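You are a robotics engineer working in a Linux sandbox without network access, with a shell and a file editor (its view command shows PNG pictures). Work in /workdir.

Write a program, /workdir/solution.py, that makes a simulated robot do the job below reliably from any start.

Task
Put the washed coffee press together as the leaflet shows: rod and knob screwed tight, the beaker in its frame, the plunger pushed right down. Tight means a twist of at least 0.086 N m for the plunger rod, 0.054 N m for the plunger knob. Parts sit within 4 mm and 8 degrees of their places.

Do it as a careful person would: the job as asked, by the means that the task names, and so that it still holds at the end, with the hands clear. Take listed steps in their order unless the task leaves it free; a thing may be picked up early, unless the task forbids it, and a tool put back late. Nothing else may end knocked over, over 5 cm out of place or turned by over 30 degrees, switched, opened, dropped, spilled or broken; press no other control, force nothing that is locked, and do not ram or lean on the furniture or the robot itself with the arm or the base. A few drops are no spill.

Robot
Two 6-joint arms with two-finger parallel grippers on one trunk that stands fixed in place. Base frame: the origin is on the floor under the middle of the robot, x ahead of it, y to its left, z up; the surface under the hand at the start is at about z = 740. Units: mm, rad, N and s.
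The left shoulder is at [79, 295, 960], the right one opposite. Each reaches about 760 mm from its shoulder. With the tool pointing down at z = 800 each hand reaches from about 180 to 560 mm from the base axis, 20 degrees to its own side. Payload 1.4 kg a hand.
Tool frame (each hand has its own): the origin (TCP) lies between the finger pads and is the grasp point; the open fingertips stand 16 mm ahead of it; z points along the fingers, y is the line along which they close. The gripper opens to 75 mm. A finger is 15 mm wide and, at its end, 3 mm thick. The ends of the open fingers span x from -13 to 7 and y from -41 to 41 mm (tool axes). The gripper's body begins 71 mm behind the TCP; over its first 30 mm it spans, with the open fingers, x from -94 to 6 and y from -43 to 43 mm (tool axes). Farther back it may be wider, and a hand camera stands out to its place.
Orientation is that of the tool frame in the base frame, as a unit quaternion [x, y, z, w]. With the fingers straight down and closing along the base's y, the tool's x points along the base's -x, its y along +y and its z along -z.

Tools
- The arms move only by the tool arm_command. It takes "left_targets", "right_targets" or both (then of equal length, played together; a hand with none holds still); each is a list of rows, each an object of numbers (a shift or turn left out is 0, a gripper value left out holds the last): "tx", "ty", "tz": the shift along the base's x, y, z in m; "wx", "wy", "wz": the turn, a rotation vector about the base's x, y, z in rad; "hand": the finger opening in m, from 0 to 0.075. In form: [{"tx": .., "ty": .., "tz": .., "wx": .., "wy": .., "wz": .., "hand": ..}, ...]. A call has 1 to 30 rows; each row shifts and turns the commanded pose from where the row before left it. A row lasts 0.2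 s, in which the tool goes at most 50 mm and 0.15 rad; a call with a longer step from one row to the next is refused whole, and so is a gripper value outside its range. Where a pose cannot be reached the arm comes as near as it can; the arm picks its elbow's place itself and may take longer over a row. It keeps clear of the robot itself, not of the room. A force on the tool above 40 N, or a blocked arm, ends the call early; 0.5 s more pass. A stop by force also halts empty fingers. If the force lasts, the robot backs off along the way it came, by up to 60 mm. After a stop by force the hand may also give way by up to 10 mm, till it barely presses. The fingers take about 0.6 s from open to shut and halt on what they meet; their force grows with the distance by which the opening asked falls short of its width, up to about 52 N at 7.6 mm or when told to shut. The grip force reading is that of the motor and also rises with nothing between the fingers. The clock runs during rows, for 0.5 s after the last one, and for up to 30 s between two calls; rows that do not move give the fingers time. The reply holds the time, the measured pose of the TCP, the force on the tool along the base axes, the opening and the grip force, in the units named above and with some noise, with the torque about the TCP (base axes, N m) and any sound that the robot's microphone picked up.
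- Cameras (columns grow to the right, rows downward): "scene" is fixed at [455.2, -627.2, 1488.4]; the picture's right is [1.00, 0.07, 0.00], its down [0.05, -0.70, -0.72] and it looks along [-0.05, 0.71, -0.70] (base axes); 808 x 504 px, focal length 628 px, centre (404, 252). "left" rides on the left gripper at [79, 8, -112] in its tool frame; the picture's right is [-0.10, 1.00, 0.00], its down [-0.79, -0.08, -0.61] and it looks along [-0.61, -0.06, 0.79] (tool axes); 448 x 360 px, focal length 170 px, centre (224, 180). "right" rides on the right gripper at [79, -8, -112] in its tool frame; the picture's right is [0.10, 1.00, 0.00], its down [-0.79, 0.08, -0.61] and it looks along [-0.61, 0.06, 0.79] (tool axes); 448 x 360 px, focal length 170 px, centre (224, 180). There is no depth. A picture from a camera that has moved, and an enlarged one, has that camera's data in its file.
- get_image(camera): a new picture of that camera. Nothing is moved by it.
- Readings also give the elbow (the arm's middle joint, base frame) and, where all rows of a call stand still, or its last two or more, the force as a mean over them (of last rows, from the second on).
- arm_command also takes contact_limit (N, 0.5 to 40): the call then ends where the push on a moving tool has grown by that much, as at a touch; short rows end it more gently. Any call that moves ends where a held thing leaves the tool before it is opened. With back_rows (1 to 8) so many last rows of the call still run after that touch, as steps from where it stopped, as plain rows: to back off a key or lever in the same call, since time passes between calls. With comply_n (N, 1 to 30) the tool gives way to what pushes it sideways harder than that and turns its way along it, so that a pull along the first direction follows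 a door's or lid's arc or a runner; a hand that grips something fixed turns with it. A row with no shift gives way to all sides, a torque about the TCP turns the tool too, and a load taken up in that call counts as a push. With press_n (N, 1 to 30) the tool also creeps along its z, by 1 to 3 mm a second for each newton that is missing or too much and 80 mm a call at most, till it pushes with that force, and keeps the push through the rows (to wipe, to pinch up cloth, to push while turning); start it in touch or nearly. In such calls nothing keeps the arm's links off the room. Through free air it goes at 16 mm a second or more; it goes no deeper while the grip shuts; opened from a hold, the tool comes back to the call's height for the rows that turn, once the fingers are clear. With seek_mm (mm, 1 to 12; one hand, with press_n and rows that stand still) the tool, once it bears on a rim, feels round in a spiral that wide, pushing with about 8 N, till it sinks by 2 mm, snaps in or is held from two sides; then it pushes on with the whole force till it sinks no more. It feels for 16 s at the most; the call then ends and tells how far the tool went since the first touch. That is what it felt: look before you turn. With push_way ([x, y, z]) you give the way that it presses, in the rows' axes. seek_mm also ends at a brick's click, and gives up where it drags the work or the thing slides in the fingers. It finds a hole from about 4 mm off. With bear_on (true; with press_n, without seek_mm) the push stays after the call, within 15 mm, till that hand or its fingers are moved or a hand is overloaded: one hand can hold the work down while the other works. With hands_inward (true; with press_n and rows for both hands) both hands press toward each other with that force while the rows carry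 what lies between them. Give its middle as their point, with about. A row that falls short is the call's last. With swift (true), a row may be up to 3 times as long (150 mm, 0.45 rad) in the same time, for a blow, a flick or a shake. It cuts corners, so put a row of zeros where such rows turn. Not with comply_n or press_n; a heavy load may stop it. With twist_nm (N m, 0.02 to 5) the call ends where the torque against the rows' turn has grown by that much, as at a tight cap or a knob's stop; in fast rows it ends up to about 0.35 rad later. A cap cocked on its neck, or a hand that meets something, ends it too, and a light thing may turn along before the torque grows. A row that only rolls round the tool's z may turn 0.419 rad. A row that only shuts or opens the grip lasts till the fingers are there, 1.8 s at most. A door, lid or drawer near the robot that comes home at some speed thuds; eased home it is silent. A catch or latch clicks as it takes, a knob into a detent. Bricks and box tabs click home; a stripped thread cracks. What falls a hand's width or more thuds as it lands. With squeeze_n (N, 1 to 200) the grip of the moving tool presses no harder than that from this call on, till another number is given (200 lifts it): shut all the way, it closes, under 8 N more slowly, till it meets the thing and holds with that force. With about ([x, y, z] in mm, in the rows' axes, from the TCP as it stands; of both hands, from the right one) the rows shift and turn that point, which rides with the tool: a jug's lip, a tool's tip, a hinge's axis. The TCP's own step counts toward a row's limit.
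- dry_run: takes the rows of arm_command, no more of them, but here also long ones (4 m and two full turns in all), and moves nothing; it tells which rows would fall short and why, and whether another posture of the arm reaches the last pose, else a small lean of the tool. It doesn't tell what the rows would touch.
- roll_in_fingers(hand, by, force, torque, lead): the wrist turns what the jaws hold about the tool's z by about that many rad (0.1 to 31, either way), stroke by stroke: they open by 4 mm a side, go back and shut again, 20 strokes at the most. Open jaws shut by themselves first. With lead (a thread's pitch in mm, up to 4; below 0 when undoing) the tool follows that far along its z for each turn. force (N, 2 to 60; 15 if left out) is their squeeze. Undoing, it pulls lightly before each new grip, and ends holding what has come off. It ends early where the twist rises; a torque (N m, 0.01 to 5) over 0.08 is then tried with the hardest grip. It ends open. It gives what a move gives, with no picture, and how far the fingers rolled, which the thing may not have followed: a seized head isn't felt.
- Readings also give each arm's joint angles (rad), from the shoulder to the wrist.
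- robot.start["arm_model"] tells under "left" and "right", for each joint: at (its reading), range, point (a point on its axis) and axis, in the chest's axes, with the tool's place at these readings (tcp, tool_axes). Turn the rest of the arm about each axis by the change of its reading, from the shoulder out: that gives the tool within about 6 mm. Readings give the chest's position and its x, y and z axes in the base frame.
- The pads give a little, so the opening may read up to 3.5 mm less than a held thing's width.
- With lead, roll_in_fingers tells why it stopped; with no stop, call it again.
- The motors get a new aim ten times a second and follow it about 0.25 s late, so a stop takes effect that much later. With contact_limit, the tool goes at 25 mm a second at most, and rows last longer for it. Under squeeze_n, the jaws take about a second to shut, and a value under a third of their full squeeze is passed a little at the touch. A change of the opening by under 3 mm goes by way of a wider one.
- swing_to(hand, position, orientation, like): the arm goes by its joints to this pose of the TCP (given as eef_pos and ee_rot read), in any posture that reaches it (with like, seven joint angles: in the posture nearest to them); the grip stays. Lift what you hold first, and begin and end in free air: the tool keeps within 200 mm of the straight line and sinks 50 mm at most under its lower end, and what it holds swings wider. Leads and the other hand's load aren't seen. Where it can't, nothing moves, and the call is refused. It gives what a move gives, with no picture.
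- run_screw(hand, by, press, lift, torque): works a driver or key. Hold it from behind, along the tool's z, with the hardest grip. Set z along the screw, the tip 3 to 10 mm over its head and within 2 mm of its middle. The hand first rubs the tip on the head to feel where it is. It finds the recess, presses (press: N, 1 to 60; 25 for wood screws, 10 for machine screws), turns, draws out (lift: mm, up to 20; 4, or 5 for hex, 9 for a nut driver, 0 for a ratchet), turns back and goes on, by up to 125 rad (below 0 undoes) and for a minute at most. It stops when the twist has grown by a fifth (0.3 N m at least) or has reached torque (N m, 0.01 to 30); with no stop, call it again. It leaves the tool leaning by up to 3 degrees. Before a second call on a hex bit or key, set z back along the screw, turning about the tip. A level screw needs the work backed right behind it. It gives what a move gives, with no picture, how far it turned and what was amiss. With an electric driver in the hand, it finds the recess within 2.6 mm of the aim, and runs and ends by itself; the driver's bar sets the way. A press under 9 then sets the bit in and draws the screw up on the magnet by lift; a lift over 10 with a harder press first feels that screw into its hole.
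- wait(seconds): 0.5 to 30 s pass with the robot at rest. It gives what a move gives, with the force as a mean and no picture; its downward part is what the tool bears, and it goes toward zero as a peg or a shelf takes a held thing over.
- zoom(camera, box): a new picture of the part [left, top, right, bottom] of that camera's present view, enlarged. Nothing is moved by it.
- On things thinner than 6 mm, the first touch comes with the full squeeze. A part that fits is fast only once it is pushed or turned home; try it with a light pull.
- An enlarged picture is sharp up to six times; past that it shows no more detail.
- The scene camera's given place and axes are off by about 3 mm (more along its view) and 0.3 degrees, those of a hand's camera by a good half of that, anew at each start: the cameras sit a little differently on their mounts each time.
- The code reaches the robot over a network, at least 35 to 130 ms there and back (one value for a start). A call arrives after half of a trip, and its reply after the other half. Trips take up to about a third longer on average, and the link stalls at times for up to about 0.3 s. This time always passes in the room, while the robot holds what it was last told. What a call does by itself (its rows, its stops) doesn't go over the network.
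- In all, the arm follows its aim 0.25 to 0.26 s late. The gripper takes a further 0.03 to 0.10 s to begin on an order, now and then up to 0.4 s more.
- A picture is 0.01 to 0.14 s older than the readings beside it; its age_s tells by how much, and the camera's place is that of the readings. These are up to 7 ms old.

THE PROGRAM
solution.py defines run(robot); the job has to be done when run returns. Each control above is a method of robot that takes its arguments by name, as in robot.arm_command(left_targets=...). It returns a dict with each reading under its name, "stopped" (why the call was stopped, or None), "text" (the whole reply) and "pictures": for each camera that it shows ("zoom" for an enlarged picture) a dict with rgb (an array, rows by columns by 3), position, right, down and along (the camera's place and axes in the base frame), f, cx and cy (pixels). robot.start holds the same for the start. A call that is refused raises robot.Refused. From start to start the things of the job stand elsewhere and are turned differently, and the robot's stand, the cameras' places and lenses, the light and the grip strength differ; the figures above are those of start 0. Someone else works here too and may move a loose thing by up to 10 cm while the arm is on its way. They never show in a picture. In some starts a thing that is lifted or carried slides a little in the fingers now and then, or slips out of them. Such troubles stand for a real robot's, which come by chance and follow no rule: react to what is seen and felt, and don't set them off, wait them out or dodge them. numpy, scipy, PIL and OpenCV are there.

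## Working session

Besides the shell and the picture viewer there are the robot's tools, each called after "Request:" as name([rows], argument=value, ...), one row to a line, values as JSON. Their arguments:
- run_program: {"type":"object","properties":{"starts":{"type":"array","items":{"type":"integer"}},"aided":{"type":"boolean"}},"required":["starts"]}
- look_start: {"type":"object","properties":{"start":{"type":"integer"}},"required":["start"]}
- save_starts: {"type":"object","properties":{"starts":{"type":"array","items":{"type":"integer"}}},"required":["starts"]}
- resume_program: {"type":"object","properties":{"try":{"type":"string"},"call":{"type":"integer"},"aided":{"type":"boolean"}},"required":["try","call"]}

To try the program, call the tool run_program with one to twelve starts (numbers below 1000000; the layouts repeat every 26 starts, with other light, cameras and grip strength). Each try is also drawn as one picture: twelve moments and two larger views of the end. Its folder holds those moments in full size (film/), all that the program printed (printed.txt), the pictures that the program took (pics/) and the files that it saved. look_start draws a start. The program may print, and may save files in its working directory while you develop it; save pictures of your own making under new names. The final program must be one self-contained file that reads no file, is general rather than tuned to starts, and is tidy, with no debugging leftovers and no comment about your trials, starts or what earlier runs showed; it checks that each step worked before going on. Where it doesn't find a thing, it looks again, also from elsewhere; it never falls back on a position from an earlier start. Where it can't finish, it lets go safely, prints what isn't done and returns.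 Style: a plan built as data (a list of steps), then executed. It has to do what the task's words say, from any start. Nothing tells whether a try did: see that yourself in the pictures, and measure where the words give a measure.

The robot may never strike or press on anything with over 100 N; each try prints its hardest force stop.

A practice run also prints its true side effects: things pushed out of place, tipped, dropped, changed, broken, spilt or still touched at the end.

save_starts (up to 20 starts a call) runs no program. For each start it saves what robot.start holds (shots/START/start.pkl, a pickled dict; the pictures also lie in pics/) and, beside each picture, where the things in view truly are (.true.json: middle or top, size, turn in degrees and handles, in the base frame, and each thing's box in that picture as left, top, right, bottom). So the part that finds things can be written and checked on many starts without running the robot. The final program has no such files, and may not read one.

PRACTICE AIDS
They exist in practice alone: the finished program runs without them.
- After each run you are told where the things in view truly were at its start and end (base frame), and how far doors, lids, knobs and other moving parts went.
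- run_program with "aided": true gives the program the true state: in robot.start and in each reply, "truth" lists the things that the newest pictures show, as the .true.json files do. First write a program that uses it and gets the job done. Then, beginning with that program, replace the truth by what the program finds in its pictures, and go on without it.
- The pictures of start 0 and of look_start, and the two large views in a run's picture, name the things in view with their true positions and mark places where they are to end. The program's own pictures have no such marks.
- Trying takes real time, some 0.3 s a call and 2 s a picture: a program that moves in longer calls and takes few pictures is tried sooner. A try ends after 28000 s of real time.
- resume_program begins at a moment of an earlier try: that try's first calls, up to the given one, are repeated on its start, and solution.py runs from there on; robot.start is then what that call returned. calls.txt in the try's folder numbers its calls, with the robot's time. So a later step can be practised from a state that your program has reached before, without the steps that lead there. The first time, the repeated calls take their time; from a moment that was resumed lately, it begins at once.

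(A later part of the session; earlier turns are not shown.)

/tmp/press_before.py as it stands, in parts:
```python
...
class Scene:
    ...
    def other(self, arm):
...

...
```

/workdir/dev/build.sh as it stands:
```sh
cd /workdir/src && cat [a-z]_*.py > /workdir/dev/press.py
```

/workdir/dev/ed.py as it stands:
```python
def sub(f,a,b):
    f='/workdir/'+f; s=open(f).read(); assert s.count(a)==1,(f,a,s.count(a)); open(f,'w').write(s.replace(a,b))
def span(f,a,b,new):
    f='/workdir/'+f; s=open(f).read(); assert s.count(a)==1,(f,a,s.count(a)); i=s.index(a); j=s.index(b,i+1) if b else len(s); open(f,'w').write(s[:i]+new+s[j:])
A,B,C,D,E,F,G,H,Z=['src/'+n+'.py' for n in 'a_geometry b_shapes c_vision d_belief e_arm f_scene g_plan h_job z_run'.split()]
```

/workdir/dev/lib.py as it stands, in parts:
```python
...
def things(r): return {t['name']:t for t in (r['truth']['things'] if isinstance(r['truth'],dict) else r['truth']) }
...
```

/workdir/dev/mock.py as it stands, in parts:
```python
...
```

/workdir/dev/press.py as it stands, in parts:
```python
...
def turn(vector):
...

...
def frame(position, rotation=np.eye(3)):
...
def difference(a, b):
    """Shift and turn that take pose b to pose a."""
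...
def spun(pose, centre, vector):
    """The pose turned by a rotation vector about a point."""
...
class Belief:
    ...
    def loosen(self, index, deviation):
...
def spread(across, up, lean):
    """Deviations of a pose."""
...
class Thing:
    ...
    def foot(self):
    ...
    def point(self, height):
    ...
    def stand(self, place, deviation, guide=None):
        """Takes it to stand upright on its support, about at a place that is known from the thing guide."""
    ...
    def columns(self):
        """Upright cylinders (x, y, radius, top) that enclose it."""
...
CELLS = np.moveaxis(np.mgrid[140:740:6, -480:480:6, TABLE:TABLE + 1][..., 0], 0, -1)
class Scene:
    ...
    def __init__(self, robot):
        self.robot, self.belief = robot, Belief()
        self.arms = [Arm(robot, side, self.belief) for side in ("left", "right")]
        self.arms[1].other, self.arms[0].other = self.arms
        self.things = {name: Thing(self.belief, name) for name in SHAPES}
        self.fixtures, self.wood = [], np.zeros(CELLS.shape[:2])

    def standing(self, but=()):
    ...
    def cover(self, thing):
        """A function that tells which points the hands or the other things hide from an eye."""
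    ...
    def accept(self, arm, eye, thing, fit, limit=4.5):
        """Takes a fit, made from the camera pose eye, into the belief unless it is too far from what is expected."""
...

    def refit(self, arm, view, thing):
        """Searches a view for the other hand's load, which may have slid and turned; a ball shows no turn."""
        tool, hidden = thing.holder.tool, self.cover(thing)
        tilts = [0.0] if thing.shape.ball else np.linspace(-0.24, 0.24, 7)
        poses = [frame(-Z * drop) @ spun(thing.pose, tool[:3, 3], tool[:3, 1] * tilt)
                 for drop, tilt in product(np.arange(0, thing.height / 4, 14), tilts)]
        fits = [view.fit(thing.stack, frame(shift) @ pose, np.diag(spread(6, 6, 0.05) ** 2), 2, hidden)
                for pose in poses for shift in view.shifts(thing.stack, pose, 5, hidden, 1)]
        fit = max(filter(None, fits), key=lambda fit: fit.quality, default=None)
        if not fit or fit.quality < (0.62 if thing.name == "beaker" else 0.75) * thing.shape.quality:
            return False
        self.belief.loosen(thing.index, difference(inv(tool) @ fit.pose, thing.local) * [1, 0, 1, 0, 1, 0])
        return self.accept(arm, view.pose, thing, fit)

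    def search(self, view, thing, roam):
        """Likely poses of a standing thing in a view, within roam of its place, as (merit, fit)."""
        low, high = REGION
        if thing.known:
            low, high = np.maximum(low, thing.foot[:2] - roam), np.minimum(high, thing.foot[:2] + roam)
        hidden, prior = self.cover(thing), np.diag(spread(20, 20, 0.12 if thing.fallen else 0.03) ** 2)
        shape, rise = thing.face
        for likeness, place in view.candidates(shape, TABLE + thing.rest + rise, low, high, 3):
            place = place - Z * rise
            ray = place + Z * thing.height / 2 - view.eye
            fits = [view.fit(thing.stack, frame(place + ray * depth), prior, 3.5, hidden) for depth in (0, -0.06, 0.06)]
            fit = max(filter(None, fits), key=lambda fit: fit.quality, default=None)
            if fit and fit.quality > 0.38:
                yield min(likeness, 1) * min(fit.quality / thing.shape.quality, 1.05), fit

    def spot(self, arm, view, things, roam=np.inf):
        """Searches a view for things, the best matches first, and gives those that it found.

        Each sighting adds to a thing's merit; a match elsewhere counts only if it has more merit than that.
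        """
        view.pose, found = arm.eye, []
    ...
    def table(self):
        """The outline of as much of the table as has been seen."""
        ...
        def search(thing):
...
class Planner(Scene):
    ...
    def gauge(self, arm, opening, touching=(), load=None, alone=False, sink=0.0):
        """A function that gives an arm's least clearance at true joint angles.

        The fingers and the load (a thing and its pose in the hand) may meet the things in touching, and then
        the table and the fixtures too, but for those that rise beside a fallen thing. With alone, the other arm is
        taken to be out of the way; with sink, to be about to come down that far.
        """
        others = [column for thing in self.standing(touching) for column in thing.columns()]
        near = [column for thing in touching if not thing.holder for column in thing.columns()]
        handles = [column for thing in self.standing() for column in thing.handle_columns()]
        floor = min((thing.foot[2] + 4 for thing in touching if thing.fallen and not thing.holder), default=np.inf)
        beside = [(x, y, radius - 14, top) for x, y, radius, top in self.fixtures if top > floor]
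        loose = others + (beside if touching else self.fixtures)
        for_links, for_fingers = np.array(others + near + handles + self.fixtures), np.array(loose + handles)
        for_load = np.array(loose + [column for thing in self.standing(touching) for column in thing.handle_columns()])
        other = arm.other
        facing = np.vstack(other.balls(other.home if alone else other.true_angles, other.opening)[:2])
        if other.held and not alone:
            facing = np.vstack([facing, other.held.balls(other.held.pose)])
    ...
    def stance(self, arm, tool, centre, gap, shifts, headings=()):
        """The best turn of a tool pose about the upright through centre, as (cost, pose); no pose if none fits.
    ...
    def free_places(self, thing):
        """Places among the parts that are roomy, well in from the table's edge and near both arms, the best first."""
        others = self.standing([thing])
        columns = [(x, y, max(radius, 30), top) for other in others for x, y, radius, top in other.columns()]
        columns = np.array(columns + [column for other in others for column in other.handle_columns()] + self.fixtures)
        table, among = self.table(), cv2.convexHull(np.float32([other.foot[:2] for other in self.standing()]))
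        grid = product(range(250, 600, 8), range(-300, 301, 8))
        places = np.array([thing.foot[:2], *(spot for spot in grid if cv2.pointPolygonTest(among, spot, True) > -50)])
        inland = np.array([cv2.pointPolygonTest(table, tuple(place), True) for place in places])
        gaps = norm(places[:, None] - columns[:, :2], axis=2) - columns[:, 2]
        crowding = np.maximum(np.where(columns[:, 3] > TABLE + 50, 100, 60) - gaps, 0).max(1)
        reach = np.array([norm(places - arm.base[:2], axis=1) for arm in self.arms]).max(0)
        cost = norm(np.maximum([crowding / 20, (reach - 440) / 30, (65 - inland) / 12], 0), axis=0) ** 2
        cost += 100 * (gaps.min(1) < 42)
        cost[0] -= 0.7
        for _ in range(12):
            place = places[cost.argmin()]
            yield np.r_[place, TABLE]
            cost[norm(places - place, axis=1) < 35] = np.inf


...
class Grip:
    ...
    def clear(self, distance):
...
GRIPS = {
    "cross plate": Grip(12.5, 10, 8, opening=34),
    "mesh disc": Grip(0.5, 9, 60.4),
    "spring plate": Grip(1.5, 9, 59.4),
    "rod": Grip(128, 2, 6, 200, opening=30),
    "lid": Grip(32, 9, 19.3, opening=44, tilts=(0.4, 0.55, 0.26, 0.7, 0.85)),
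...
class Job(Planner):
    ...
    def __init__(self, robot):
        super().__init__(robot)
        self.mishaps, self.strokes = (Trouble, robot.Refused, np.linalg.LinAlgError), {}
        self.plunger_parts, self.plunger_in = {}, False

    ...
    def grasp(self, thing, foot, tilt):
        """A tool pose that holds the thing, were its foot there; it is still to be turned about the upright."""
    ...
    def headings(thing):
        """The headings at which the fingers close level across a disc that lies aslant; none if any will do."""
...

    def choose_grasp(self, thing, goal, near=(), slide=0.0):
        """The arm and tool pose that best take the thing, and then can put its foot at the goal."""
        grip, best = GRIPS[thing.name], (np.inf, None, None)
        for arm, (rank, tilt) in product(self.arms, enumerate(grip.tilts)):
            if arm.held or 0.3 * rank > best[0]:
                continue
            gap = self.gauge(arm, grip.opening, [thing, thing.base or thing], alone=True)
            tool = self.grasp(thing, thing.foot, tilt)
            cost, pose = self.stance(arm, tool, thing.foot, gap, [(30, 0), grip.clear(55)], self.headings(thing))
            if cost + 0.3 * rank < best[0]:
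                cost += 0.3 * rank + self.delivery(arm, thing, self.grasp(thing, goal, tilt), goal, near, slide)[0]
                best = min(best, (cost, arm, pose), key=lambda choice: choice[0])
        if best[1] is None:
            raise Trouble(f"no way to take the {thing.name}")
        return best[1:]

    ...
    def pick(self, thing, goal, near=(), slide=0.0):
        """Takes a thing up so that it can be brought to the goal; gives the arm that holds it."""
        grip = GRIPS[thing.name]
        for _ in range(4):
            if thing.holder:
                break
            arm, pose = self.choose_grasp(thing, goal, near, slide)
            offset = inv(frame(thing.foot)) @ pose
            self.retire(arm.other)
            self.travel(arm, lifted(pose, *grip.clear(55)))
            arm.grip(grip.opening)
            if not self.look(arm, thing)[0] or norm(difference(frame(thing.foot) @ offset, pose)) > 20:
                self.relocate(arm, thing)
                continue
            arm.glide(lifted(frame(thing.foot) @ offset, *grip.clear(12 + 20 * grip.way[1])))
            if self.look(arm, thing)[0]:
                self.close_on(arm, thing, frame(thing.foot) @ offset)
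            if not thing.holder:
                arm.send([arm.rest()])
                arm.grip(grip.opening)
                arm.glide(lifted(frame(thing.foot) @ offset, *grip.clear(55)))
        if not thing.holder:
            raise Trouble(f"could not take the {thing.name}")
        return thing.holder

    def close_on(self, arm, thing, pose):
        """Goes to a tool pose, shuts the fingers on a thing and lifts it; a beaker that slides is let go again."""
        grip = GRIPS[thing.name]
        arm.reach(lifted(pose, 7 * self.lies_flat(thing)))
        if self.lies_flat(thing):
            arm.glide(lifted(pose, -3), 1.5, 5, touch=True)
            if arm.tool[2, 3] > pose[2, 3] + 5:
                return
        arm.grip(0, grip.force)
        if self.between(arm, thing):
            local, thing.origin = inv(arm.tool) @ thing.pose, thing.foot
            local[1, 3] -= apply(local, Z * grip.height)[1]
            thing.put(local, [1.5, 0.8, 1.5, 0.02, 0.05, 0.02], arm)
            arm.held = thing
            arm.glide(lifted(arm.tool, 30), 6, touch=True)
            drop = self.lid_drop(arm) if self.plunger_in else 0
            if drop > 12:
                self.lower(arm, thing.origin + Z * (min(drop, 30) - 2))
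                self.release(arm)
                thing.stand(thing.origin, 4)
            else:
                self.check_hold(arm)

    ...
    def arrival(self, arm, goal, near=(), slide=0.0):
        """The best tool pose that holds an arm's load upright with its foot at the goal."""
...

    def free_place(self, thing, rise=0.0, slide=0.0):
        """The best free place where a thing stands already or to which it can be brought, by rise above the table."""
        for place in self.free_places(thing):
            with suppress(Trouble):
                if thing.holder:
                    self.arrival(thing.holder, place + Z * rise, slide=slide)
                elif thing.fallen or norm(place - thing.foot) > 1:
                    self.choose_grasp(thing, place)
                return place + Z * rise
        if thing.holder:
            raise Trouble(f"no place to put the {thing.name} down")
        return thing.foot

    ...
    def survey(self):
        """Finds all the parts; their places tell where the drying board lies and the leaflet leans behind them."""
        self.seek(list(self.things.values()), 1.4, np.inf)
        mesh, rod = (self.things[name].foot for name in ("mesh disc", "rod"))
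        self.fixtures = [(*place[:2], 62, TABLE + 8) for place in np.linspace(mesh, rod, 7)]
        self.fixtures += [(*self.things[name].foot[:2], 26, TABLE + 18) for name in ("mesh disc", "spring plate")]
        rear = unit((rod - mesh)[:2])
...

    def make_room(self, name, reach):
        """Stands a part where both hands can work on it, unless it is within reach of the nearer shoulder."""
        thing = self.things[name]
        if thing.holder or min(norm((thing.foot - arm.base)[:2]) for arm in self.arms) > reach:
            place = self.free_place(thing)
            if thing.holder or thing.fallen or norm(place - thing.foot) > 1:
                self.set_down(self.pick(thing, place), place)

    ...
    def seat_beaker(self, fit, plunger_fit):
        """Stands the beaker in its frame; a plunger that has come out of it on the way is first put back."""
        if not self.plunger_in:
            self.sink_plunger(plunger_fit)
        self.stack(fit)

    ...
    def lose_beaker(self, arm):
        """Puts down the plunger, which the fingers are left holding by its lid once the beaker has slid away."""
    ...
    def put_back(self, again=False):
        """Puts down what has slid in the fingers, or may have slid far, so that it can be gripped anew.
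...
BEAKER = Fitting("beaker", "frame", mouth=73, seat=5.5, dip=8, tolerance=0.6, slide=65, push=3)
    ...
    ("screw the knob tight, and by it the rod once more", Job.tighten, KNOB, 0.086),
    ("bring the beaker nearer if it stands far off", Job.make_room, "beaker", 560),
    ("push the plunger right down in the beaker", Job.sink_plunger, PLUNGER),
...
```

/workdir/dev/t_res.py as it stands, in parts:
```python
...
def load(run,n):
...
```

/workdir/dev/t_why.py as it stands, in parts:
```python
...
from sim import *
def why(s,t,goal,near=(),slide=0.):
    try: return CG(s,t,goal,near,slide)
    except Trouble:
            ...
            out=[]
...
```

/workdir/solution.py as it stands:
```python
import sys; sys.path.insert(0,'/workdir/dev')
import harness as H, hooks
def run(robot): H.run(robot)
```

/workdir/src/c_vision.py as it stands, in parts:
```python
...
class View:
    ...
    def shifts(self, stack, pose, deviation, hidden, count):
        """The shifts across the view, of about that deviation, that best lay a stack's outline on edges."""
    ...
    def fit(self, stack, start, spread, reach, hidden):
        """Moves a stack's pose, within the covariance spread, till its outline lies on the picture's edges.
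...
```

View /workdir/tmp/a.png

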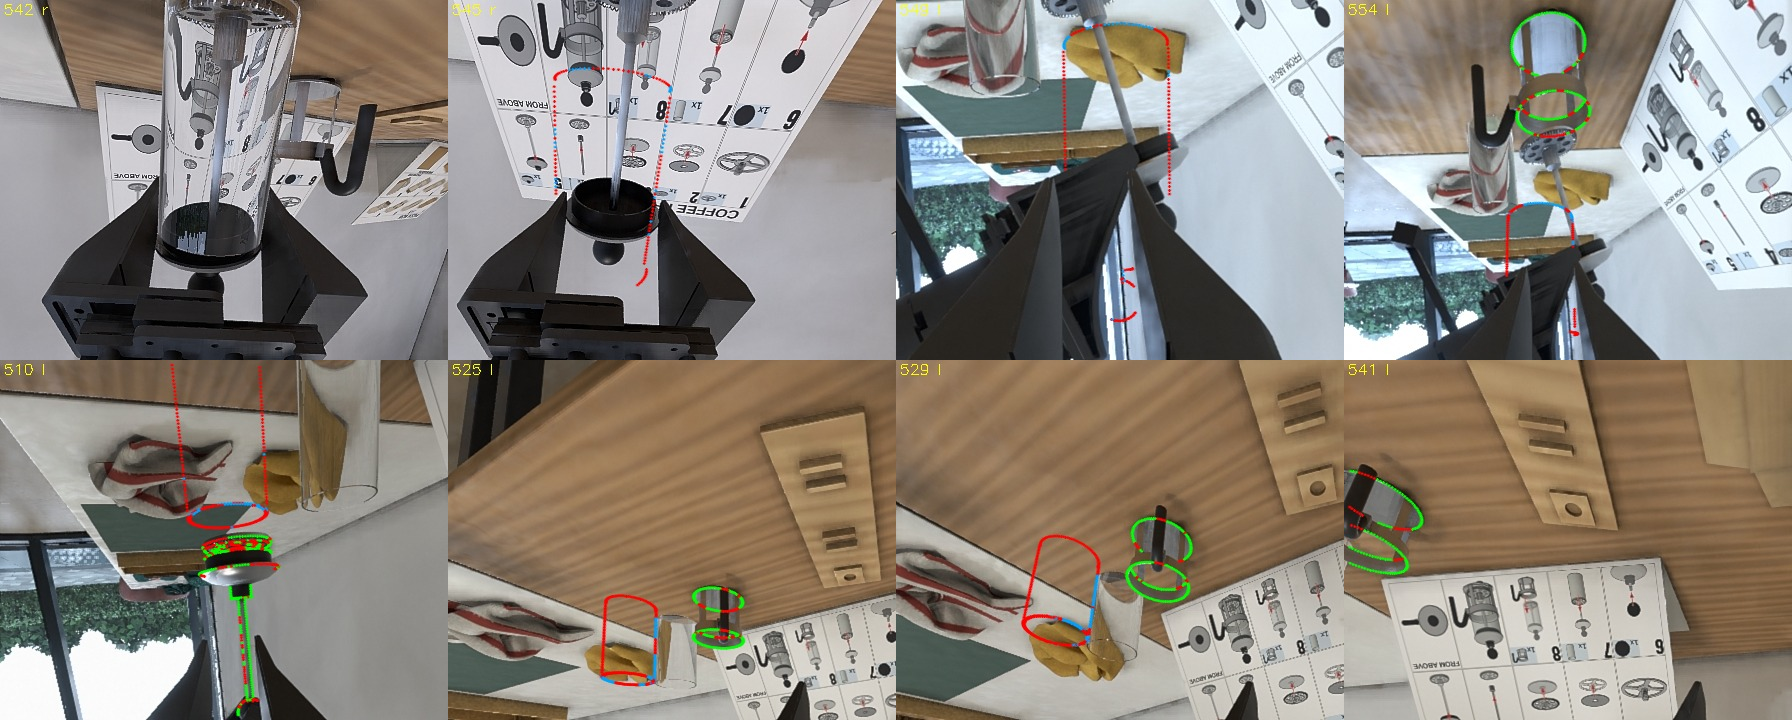

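```bash
cd /workdir/dev; grep -n -A32 'def shifts' ../src/c_vision.py | cut -d- -f2- | head -60; cat > t_two.py <<'E'
from t_res import *
import time
for n in (505,510,521,525,529,537,545):
    job,arm,v=load('056_start252',n); t=job.things['beaker']; hidden=job.cover(t); t0=time.time(); fits=[]
    for dx,dy in product((-80,-40,0,40,80),repeat=2):
        pose=frame([dx,dy,0])@t.pose
        for s in v.shifts(t.stack,pose,9,hidden,1):
            fits.append(v.fit(t.stack,frame(s)@pose,np.diag(spread(20,20,.03)**2),2,hidden))
    fits=sorted(filter(None,fits),key=lambda f:-f.quality)
    print(n,'%.1fs'%(time.time()-t0),t.shape.quality,[(round(float(f.quality),2),f.pose[:3,3].round().astype(int).tolist()) for f in fits[:4]], [(round(float(m),2),f.pose[:3,3].round().tolist()) for m,f in job.search(v,t,130)])
job,arm,v=load('056_start236',563); job.put_back=lambda:None; job.lose_beaker(arm); t=arm.held
ok=[]
for x,y in product(range(300,640,30),range(-400,100,30)):
    try: job.arrival(arm,np.array([x,y,740.]),slide=45); ok.append((x,y))
    except Trouble: pass
print(ok); print([p[:2].round().astype(int).tolist() for p in job.free_places(t)])
E
python3 t_two.py
```

```text
134:    def shifts(self, stack, pose, deviation, hidden, count):
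        """The shifts across the view, of about that deviation, that best lay a stack's outline on edges."""
        points, tangents = self.outline(stack, pose, hidden)
        points, tangents = apply(pose, points), tangents @ pose[:3, :3].T
        seen = ~hidden(points, self.eye)
        if seen.sum() < 12:
            return
        points, tangents = points[seen], tangents[seen]
        step = np.median((points - self.eye) @ self.pose[:3, 2]) / self.focal
        scale = min(1, 1.3 * step)
        image = grain(cv2.resize(self.colour, None, fx=scale, fy=scale, interpolation=cv2.INTER_AREA))
        along = unit(self.project(points + 0.1 * tangents) - self.project(points)) @ [1j, 1]
        reach = int(np.clip(3 * deviation, 4, 30) * scale / step)
        grid = np.mgrid[-reach:reach + 1, -reach:reach + 1].reshape(2, -1).T
        pixels = (self.project(points) + 0.5) * scale - 0.5 + grid[:, None]
        score = self.sample(image[0], pixels) @ (along ** 2).real - self.sample(image[1], pixels) @ (along ** 2).imag
        grid = grid * step / scale
        score = score / len(points) - 0.01 * (norm(grid, axis=1) / deviation) ** 2
        for _ in range(count):
            best = grid[score.argmax()]
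            yield self.pose[:3, :2] @ best
            score[norm(grid - best, axis=1) < 2.5] = -np.inf

    def edges(self, points, tangents, reach, image):
        """For each outline point: its normal in the picture, the distance to the nearest edge, and a weight."""
        pixels = self.project(points)
        along = unit(self.project(points + 0.1 * tangents) - pixels)
        normal = along[:, ::-1] * [1, -1]
        step = max(0.5, reach / 4)
        offsets = np.arange(-12, 13) * step
        line = pixels[:, None] + offsets[:, None] * normal[:, None]
        profile = sum(self.sample(image, line + k * along[:, None]) for k in (-1.2, 0, 1.2)) / 3
        slope = norm(profile[:, 2:] - profile[:, :-2], axis=2)
505 1.4s 0.62 [(0.62, [613, -199, 758]), (0.6, [622, -220, 752]), (0.31, [596, -171, 755]), (0.26, [615, -190, 748])] []
510 1.6s 0.62 [(0.52, [642, -257, 739]), (0.51, [642, -256, 737]), (0.3, [621, -356, 714]), (0.3, [620, -354, 714])] [(0.46, [642.0, -256.0, 739.0])]
521 0.9s 0.62 [(0.31, [587, -192, 748]), (0.24, [560, -175, 742]), (0.23, [628, -166, 717]), (0.23, [543, -295, 754])] []
525 1.1s 0.62 [(0.55, [640, -254, 739]), (0.55, [640, -254, 739]), (0.31, [591, -191, 760]), (0.28, [625, -195, 760])] []
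529 1.2s 0.62 [(0.58, [642, -255, 743]), (0.58, [642, -255, 743]), (0.3, [616, -308, 744]), (0.26, [502, -349, 725])] [(0.47, [642.0, -256.0, 742.0])]
537 0.8s 0.62 [(0.76, [640, -256, 744]), (0.76, [639, -256, 744]), (0.39, [589, -299, 749]), (0.34, [618, -281, 757])] []
545 0.7s 0.62 [(0.37, [553, -157, 760]), (0.34, [575, -180, 751]), (0.28, [582, -282, 736]), (0.28, [599, -235, 719])] []
[(300, -130), (300, -100), (300, -70), (300, -40), (300, -10), (300, 20), (300, 50), (300, 80), (330, -400), (330, -370), (330, -340), (330, -310), (330, -220), (330, -190), (330, -160), (330, -130), (330, -100), (330, -70), (330, -40), (330, -10), (330, 20), (330, 50), (330, 80), (360, -400), (360, -370), (360, -340), (360, -310), (360, -280), (360, -250), (360, -220), (360, -190), (360, -160), (360, -130), (360, -100), (360, -70), (360, -40), (360, -10), (360, 20), (360, 50), (360, 80), (390, -400), (390, -370), (390, -340), (390, -280), (390, -250), (390, -220), (390, -190), (390, -160), (390, -130), (390, -100), (390, -70), (390, -40), (390, -10), (390, 20), (390, 50), (390, 80), (420, -400), (420, -370), (420, -220), (420, -130), (420, -100), (420, -70), (420, -40), (420, -10), (420, 20), (420, 50), (420, 80), (450, -400), (450, -370), (450, -100), (450, -70), (450, -40), (450, -10), (450, 20), (450, 50), (450, 80), (480, -400), (480, -370), (480, -70), (480, -40), (480, -10), (480, 20), (480, 50), (480, 80), (510, -400), (510, -370), (510, -70), (510, -40), (510, -10), (510, 20), (510, 50), (510, 80), (540, -400), (540, -370), (540, -70), (540, -40), (540, -10), (540, 20), (540, 50), (540, 80), (570, -400), (570, -370), (570, -340), (570, -310), (570, -70), (570, -40), (570, -10), (570, 20), (570, 50), (570, 80), (600, -400), (600, -370), (600, -340), (600, -310), (600, -280),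 (600, -250), (600, -220), (600, -70), (600, -40), (600, -10), (600, 20), (600, 50), (600, 80), (630, -400), (630, -370), (630, -340), (630, -310), (630, -280), (630, -250), (630, -220), (630, -190), (630, -160), (630, -130), (630, -100), (630, -70), (630, -40), (630, -10), (630, 20), (630, 50), (630, 80)]
[[450, -220], [514, -244], [490, -132], [522, -116], [466, -188], [434, -252], [554, -132], [498, -172], [498, -212], [474, -252], [570, -164], [530, -196]]
```

```bash
cd /workdir/dev; python3 - <<'E'
from ed import *
span(F,'    def refit(self','    def search(self','''    def trace(self, view, thing, poses, deviation, prior):
        """The best fit of a thing's outline alone, within about a deviation of any of the poses, or None."""
        hidden = self.cover(thing)
        fits = [view.fit(thing.stack, frame(shift) @ pose, np.diag(prior ** 2), 2, hidden)
                for pose in poses for shift in view.shifts(thing.stack, pose, deviation, hidden, 1)]
        return max(filter(None, fits), key=lambda fit: fit.quality, default=None)

    def refit(self, arm, view, thing):
        """Searches a view for the other hand's load, which may have slid and turned; a ball shows no turn."""
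        tool, tilts = thing.holder.tool, [0.0] if thing.shape.ball else np.linspace(-0.24, 0.24, 7)
        poses = [frame(-Z * drop) @ spun(thing.pose, tool[:3, 3], tool[:3, 1] * tilt)
                 for drop, tilt in product(np.arange(0, thing.height / 4, 14), tilts)]
        fit = self.trace(view, thing, poses, 5, spread(6, 6, 0.05))
        if not fit or fit.quality < (0.62 if thing.name == "beaker" else 0.75) * thing.shape.quality:
            return False
        self.belief.loosen(thing.index, difference(inv(tool) @ fit.pose, thing.local) * [1, 0, 1, 0, 1, 0])
        return self.accept(arm, view.pose, thing, fit)

''')
sub(F,'''        """Likely poses of a standing thing in a view, within roam of its place, as (merit, fit)."""
''','''        """Likely poses of a standing thing in a view, within roam of its place, as (merit, fit).

        Glass takes on the look of what is behind it, so a lost beaker is also sought by its outline alone.
        """
''')
sub(F,'''                yield min(likeness, 1) * min(fit.quality / thing.shape.quality, 1.05), fit
''','''                yield min(likeness, 1) * min(fit.quality / thing.shape.quality, 1.05), fit
        if thing.name == "beaker" and thing.known and not thing.merit:
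            poses = [frame(thing.foot + [x, y, 0]) for x, y in product(range(-80, 81, 40), repeat=2)]
            fit = self.trace(view, thing, poses, 9, spread(20, 20, 0.03))
            if fit and len(fit.points) > 100:
                yield 0.85 * min(fit.quality / thing.shape.quality, 1.05), fit
''')
sub(F,'self.fixtures, self.wood = [], np.zeros(CELLS.shape[:2])','self.fixtures, self.area, self.wood = [], None, np.zeros(CELLS.shape[:2])')
sub(G,'''        table, among = self.table(), cv2.convexHull(np.float32([other.foot[:2] for other in self.standing()]))
        grid = product(range(250, 600, 8), range(-300, 301, 8))
        places = np.array([thing.foot[:2], *(spot for spot in grid if cv2.pointPolygonTest(among, spot, True) > -50)])
''','''        table, grid = self.table(), product(range(250, 600, 8), range(-300, 301, 8))
        places = np.array([thing.foot[:2], *(xy for xy in grid if cv2.pointPolygonTest(self.area, xy, True) > -50)])
''')
sub(H,'''        mesh, rod = (self.things[name].foot for name in ("mesh disc", "rod"))
''','''        self.area = cv2.convexHull(np.float32([thing.foot[:2] for thing in self.standing()]))
        mesh, rod = (self.things[name].foot for name in ("mesh disc", "rod"))
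''')
sub(H,'if drop > 12:','if drop > 5:')
sub(H,'''        if not self.plunger_in:
            self.sink_plunger''','''        if not self.plunger_in:
            self.put_back()
            self.sink_plunger''')
E
sh build.sh; awk 'length>120' press.py
cat > t_tr.py <<'E'
import os; os.environ['OMP_NUM_THREADS']='1'
from t_res import *
import random
# false finds: the beaker is believed up to 100 mm from where it is, or far from it
random.seed(1); out=[]
for run in ('056_start250','056_start242','056_start235','056_start239','056_start241','056_start243','056_start244','054_start221','054_start222','054_start225'):
    ns=[int(f[-8:-4]) for f in sorted(glob.glob(f'/workdir/runs/{run}/s0*.pkl'))][:12]
    for n in ns[3::2]:
        job,arm,v=load(run,n); t=job.things['beaker']
        if not t.known: continue
        true=t.foot; a=random.uniform(0,7); t.stand(true+random.choice([70,100,180])*np.array([np.cos(a),np.sin(a),0]),5); t.merit=0
        poses=[frame(t.foot+[x,y,0]) for x,y in product(range(-80,81,40),repeat=2)]; f=job.trace(v,t,poses,9,spread(20,20,.03))
        if f and f.quality>.42: out.append((int(norm((f.pose[:3,3]-true)[:2])),round(float(f.quality),2),len(f.points),int(norm((f.pose[:3,3]-job.things['frame'].foot)[:2]))))
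print(sorted(out))
for n in (525,529,537):
    job,arm,v=load('056_start252',n); t=job.things['beaker']; print(t.merit,len(job.spot(arm,v,[t],130)),t.foot,t.merit)
E
python3 t_tr.py & timeout 300 python3 sim.py '[0]' 'range(25)'; wait
```

```text
12/0 FAIL seat_beaker: no way to take the beaker @cg 
24 of 25
Traceback (most recent call last):
  File "/workdir/dev/t_tr.py", line 12, in <module>
    poses=[frame(t.foot+[x,y,0]) for x,y in product(range(-80,81,40),repeat=2)]; f=job.trace(v,t,poses,9,spread(20,20,.03))
                                                                                   ~~~~~~~~~^^^^^^^^^^^^^^^^^^^^^^^^^^^^^^^
  File "/workdir/dev/press.py", line 946, in trace
    for pose in poses for shift in view.shifts(thing.stack, pose, deviation, hidden, 1)]
                                   ~~~~~~~~~~~^^^^^^^^^^^^^^^^^^^^^^^^^^^^^^^^^^^^^^^^^
  File "/workdir/dev/press.py", line 376, in shifts
    image = grain(cv2.resize(self.colour, None, fx=scale, fy=scale, interpolation=cv2.INTER_AREA))
                  ~~~~~~~~~~^^^^^^^^^^^^^^^^^^^^^^^^^^^^^^^^^^^^^^^^^^^^^^^^^^^^^^^^^^^^^^^^^^^^^
cv2.error: OpenCV(4.12.0) /io/opencv/modules/imgproc/src/resize.cpp:4211: error: (-215:Assertion failed) inv_scale_x > 0 in function 'resize'
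```

```bash
cd /workdir/dev; python3 - <<'E'
from ed import *
sub(C,'''        seen = ~hidden(points, self.eye)
        if seen.sum() < 12:
            return
''','''        seen = ~hidden(points, self.eye) & ((points - self.eye) @ self.pose[:3, 2] > 30)
        if seen.sum() < 12:
            return
''')
span(H,'    def choose_grasp(self','        for arm, (rank, tilt)','''    def choose_grasp(self, thing, foot, goal, near=(), slide=0.0):
        """The arm and tool pose that best take the thing, were its foot there, and then can put that at the goal."""
        grip, best = GRIPS[thing.name], (np.inf, None, None)
''')
sub(H,'''            tool = self.grasp(thing, thing.foot, tilt)
            cost, pose = self.stance(arm, tool, thing.foot, gap, [(30, 0), grip.clear(55)], self.headings(thing))
''','''            tool = self.grasp(thing, foot, tilt)
            cost, pose = self.stance(arm, tool, foot, gap, [(30, 0), grip.clear(55)], self.headings(thing))
''')
sub(H,'self.choose_grasp(thing, goal, near, slide)','self.choose_grasp(thing, thing.foot, goal, near, slide)')
sub(H,'''    def free_place(self, thing, rise=0.0, slide=0.0):
        """The best free place where a thing stands already or to which it can be brought, by rise above the table."""
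''','''    def free_place(self, thing, rise=0.0, slide=0.0, onward=None):
        """The best free place where a thing stands already or to which it can be brought, by rise above the table.

        From there it must be possible to take it on to the fitting onward, if one is given.
        """
''')
sub(H,'''                    self.choose_grasp(thing, place)
''','''                    self.choose_grasp(thing, thing.foot, place)
                if onward:
                    base = self.things[onward.onto]
                    self.choose_grasp(thing, place, base.point(onward.mouth), [base], onward.slide)
''')
sub(H,'def make_room(self, name, reach):','def make_room(self, name, reach, onward=None):')
sub(H,'''            place = self.free_place(thing)
''','''            place = self.free_place(thing, onward=onward)
''')
sub(Z,'"beaker", 560)','"beaker", 560, BEAKER)')
E
sh build.sh; awk 'length>120' press.py; python3 t_tr.py;  timeout 400 python3 sim.py '[0,101,102,103]' '[0,12,22]' | cut -c1-200; timeout 200 python3 sim.py 'range(104,114)' '[0,12,22]'
```

```text
[(0, 0.67, 150, 140), (1, 0.71, 83, 159), (7, 0.52, 197, 153), (18, 0.54, 161, 155), (183, 0.44, 322, 29), (191, 0.49, 131, 15)]
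0.0 1 [ 640.29 -253.96  740.  ] 0.7570847108350137
0.0 1 [ 640.05 -253.23  740.  ] 0.7900988055149943
0.0 0 [ 545.24 -263.37  740.03] 0.0
0/0 4s cr:l0.26 cr:l0.26 [464, 339] me:r0.26 sp:l0.26 ro:l0.26 sw3.0 li:r0.55 kn:r0.26 sw3.0 be:l1.18 be:l1.18 be:l1.18 [464, 339] pl:r0.55 be:l1.18
12/0 4s cr:l0.26 cr:l0.26 [439, 423] me:l0.26 sp:l0.40 ro:l0.55 sw3.0 li:l0.55 kn:r0.26 sw3.0 be:r1.18 be:l1.18 be:r1.18 [439, 423] pl:l0.55 FAIL seat_beaker: no way to take the beaker @cg 
22/0 4s cr:r0.26 cr:r0.26 [439, 423] me:l0.26 sp:l0.40 ro:l0.55 sw3.0 li:r0.55 kn:r0.26 sw3.0 be:r1.18 be:l1.18 be:r1.18 [439, 423] pl:r0.55 be:l1.22
0/101 4s cr:l0.26 MOVED cross plate [ 392. -103.] cr:r0.26 [464, 339] me:r0.26 sp:l0.26 ro:l0.26 sw3.0 li:r0.55 kn:r0.26 sw3.0 be:l1.18 be:l1.18 be:l1.18 [464, 339] pl:r0.55 be:l1.18
12/101 4s cr:l0.26 MOVED cross plate [ 383. -101.] cr:r0.26 [439, 423] me:l0.26 sp:l0.40 ro:l0.40 sw3.0 li:l0.55 kn:r0.26 sw3.0 be:r1.18 be:l1.18 be:r1.18 [439, 423] pl:l0.55 FAIL seat_beaker: no way 
22/101 3s cr:r0.26 cr:r0.26 [439, 423] me:l0.26 sp:l0.40 ro:l0.70 sw3.0 li:r0.55 kn:r0.26 sw3.0 be:r1.18 be:l1.18 MOVED beaker [ 577. -251.] be:r1.18 [439, 423] pl:r0.55 be:l1.22
0/102 4s cr:l0.26 cr:l0.26 [458, 344] me:r0.26 sp:l0.26 ro:l0.26 sw3.0 MOVED lid [ 347. -198.] li:r0.55 kn:r0.26 sw3.0 be:l1.18 be:l1.18 be:l1.18 [458, 344] pl:r0.55 be:l1.18
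12/102 4s cr:l0.26 cr:l0.26 [439, 423] me:l0.26 sp:l0.40 ro:l0.55 sw3.0 li:l0.55 MOVED knob [333. -85.] kn:l0.26 sw3.0 be:r1.18 be:l1.18 be:r1.18 [439, 423] pl:l0.55 FAIL seat_beaker: no way to take t
22/102 4s cr:r0.26 cr:r0.26 [439, 423] me:l0.26 sp:l0.40 ro:l0.55 sw3.0 li:r0.55 kn:r0.26 sw3.0 be:r1.18 be:l1.18 MOVED beaker [ 559. -275.] be:r1.18 [439, 423] pl:r0.55 be:l1.22
0/103 4s cr:l0.26 cr:l0.26 [464, 339] me:r0.26 sp:l0.26 ro:l0.26 sw3.0 li:r0.55 MOVED knob [ 577. -147.] kn:r0.40 sw3.0 be:l1.18 be:l1.18 be:l1.18 [464, 339] pl:r0.55 be:l1.18
12/103 4s cr:l0.26 cr:l0.26 [439, 423] me:l0.26 sp:l0.40 ro:l0.40 sw3.0 MOVED lid [302. 176.] li:r0.55 kn:l0.26 sw3.0 be:r1.18 be:l1.18 be:r1.18 [439, 423] pl:l0.55 FAIL seat_beaker: no way to take th
22/103 4s cr:r0.26 MOVED cross plate [ 425. -266.] cr:r0.26 [439, 423] me:l0.26 sp:l0.40 ro:l0.70 sw3.0 li:r0.55 kn:r0.26 sw3.0 be:r1.18 be:l1.18 be:r1.18 [439, 423] pl:r0.55 be:l1.22
8 of 12
12/104 FAIL seat_beaker: no way to take the beaker @cg MOVED knob [ 417. -127.]
12/105 FAIL seat_beaker: no way to take the beaker @cg MOVED beaker [ 542. -139.]
12/106 FAIL seat_beaker: no way to take the beaker @cg MOVED cross plate [394.  -9.]
12/107 FAIL seat_beaker: no way to take the beaker @cg MOVED lid [345.  82.]
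12/108 FAIL seat_beaker: no way to take the beaker @cg MOVED cross plate [509.  19.]
12/109 FAIL seat_beaker: no way to take the beaker @cg MOVED plunger [458. -36.]
12/110 FAIL seat_beaker: no way to take the beaker @cg MOVED knob [ 372. -129.]
12/111 FAIL seat_beaker: no way to take the beaker @cg MOVED plunger [422.  18.]
12/112 FAIL seat_beaker: no way to take the beaker @cg MOVED beaker [550. -47.]
12/113 FAIL seat_beaker: no way to take the beaker @cg MOVED beaker [592. -38.]
20 of 30
```

```bash
cd /workdir/dev; sed -i 's/def why(s,t,goal,/def why(s,t,foot,goal,/; s/CG(s,t,goal,near,slide)/(CG(s,t,foot,goal,near,slide),t.name=="beaker" and print("ok",foot,goal))[0]/' t_why.py; python3 t_why.py 12/0 | cut -c1-220
```

```text
12/0
ok [612. -94. 740.] [362. 100. 740.]
ok [362. 100. 740.] [542.6 110.2 813. ]
ok [612. -94. 740.] [362. 100. 740.]
   beaker [362. 100.] goal [543. 110. 813.] {'fr': [543, 110]}
     l 1.05:1.5(0.7)/inf 1.1:1.7(1.1)/inf 1.18:1.8(1.2)/inf 1.22:1.9(1.3)/inf 1.26:2.5(1.3)/inf 1.3:4.6(1.4)/inf
     r 1.05:0.9(0.1)/inf 1.1:0.7(0.1)/inf 1.18:0.7(0.1)/inf 1.22:0.8(0.1)/inf 1.26:1.3(0.2)/inf 1.3:3.5(0.3)/inf
```

```bash
cd /workdir/dev; python3 - <<'E'
from ed import *
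sub(G,'''        near = [column for thing in touching if not thing.holder for column in thing.columns()]
''','''        staying = [thing for thing in touching if not thing.holder and not (load and thing is load[0])]
        near = [column for thing in staying for column in thing.columns()]
''')
sub(G,'''for thing in touching if thing.fallen and not thing.holder), default=np.inf)''','''for thing in staying if thing.fallen), default=np.inf)''')
E
sh build.sh; awk 'length>120' press.py; timeout 300 python3 sim.py '[0,101]' 'range(25)' | cut -c1-200; timeout 200 python3 sim.py 'range(104,110)' '[0,12,22]'
```

```text
50 of 50
18 of 18
```

```bash
cd /workdir; sed -n 1,40p dev/press.py; grep -n -i -E 'open\(|pickle|print\(|trial|start [0-9]|debug|TODO' dev/press.py; python3 -m pyflakes dev/press.py 2>&1 | head
```

```text
"""Puts a coffee press together with two soft arms, guided by their hand cameras.

PLAN, at the end of the file, lists the steps. The parts are found by laying their known outlines on the edges in the
pictures. Every sighting feeds one filter, which holds the poses of the parts and the errors of the arms' readings.
While one hand sets a part on another, the other hand's camera watches from the side. Each step checks its result by
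sight or by twist; after a mishap the hands draw back, the table is searched again, and the step is taken up anew.

Lengths are in mm, angles in rad, forces in N, twists in N m; poses are 4 x 4 matrices in the base frame.
"""
from collections import namedtuple
from contextlib import suppress
from dataclasses import dataclass
from itertools import islice, product

import cv2
import numpy as np
from numpy.linalg import inv, norm
from scipy.spatial.transform import Rotation

TABLE = 740.0
X, Y, Z = np.eye(3)


class Trouble(Exception):
    """A step did not work out."""


# ---------------------------------------------------------------- geometry

def turn(vector):
    return cv2.Rodrigues(np.asarray(vector, float))[0]


def rotvec(matrix):
    return Rotation.from_matrix(matrix).as_rotvec()


def frame(position, rotation=np.eye(3)):
    pose = np.eye(4)
    pose[:3, :3], pose[:3, 3] = rotation, position
2004:            print(f"Stopped: {reason}. Not done: " + "; ".join(label for label, *_ in PLAN[number:]) + ".")
2006:    print("The coffee press is put together.")
python3.13: No module named pyflakes
```

```bash
cd /workdir/dev; python3 - <<'E'
from ed import *
sub(H,'(Trouble, robot.Refused, np.linalg.LinAlgError), {}','(Trouble, robot.Refused, np.linalg.LinAlgError, cv2.error), {}')
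E
sh build.sh; awk 'length>120' press.py; cd ..; cp dev/press.py solution.py; cp dev/press.py fallback_057.py; cp -r src src_old13; python3 -c "import solution; print(len(solution.PLAN))"
```

```text
13
```

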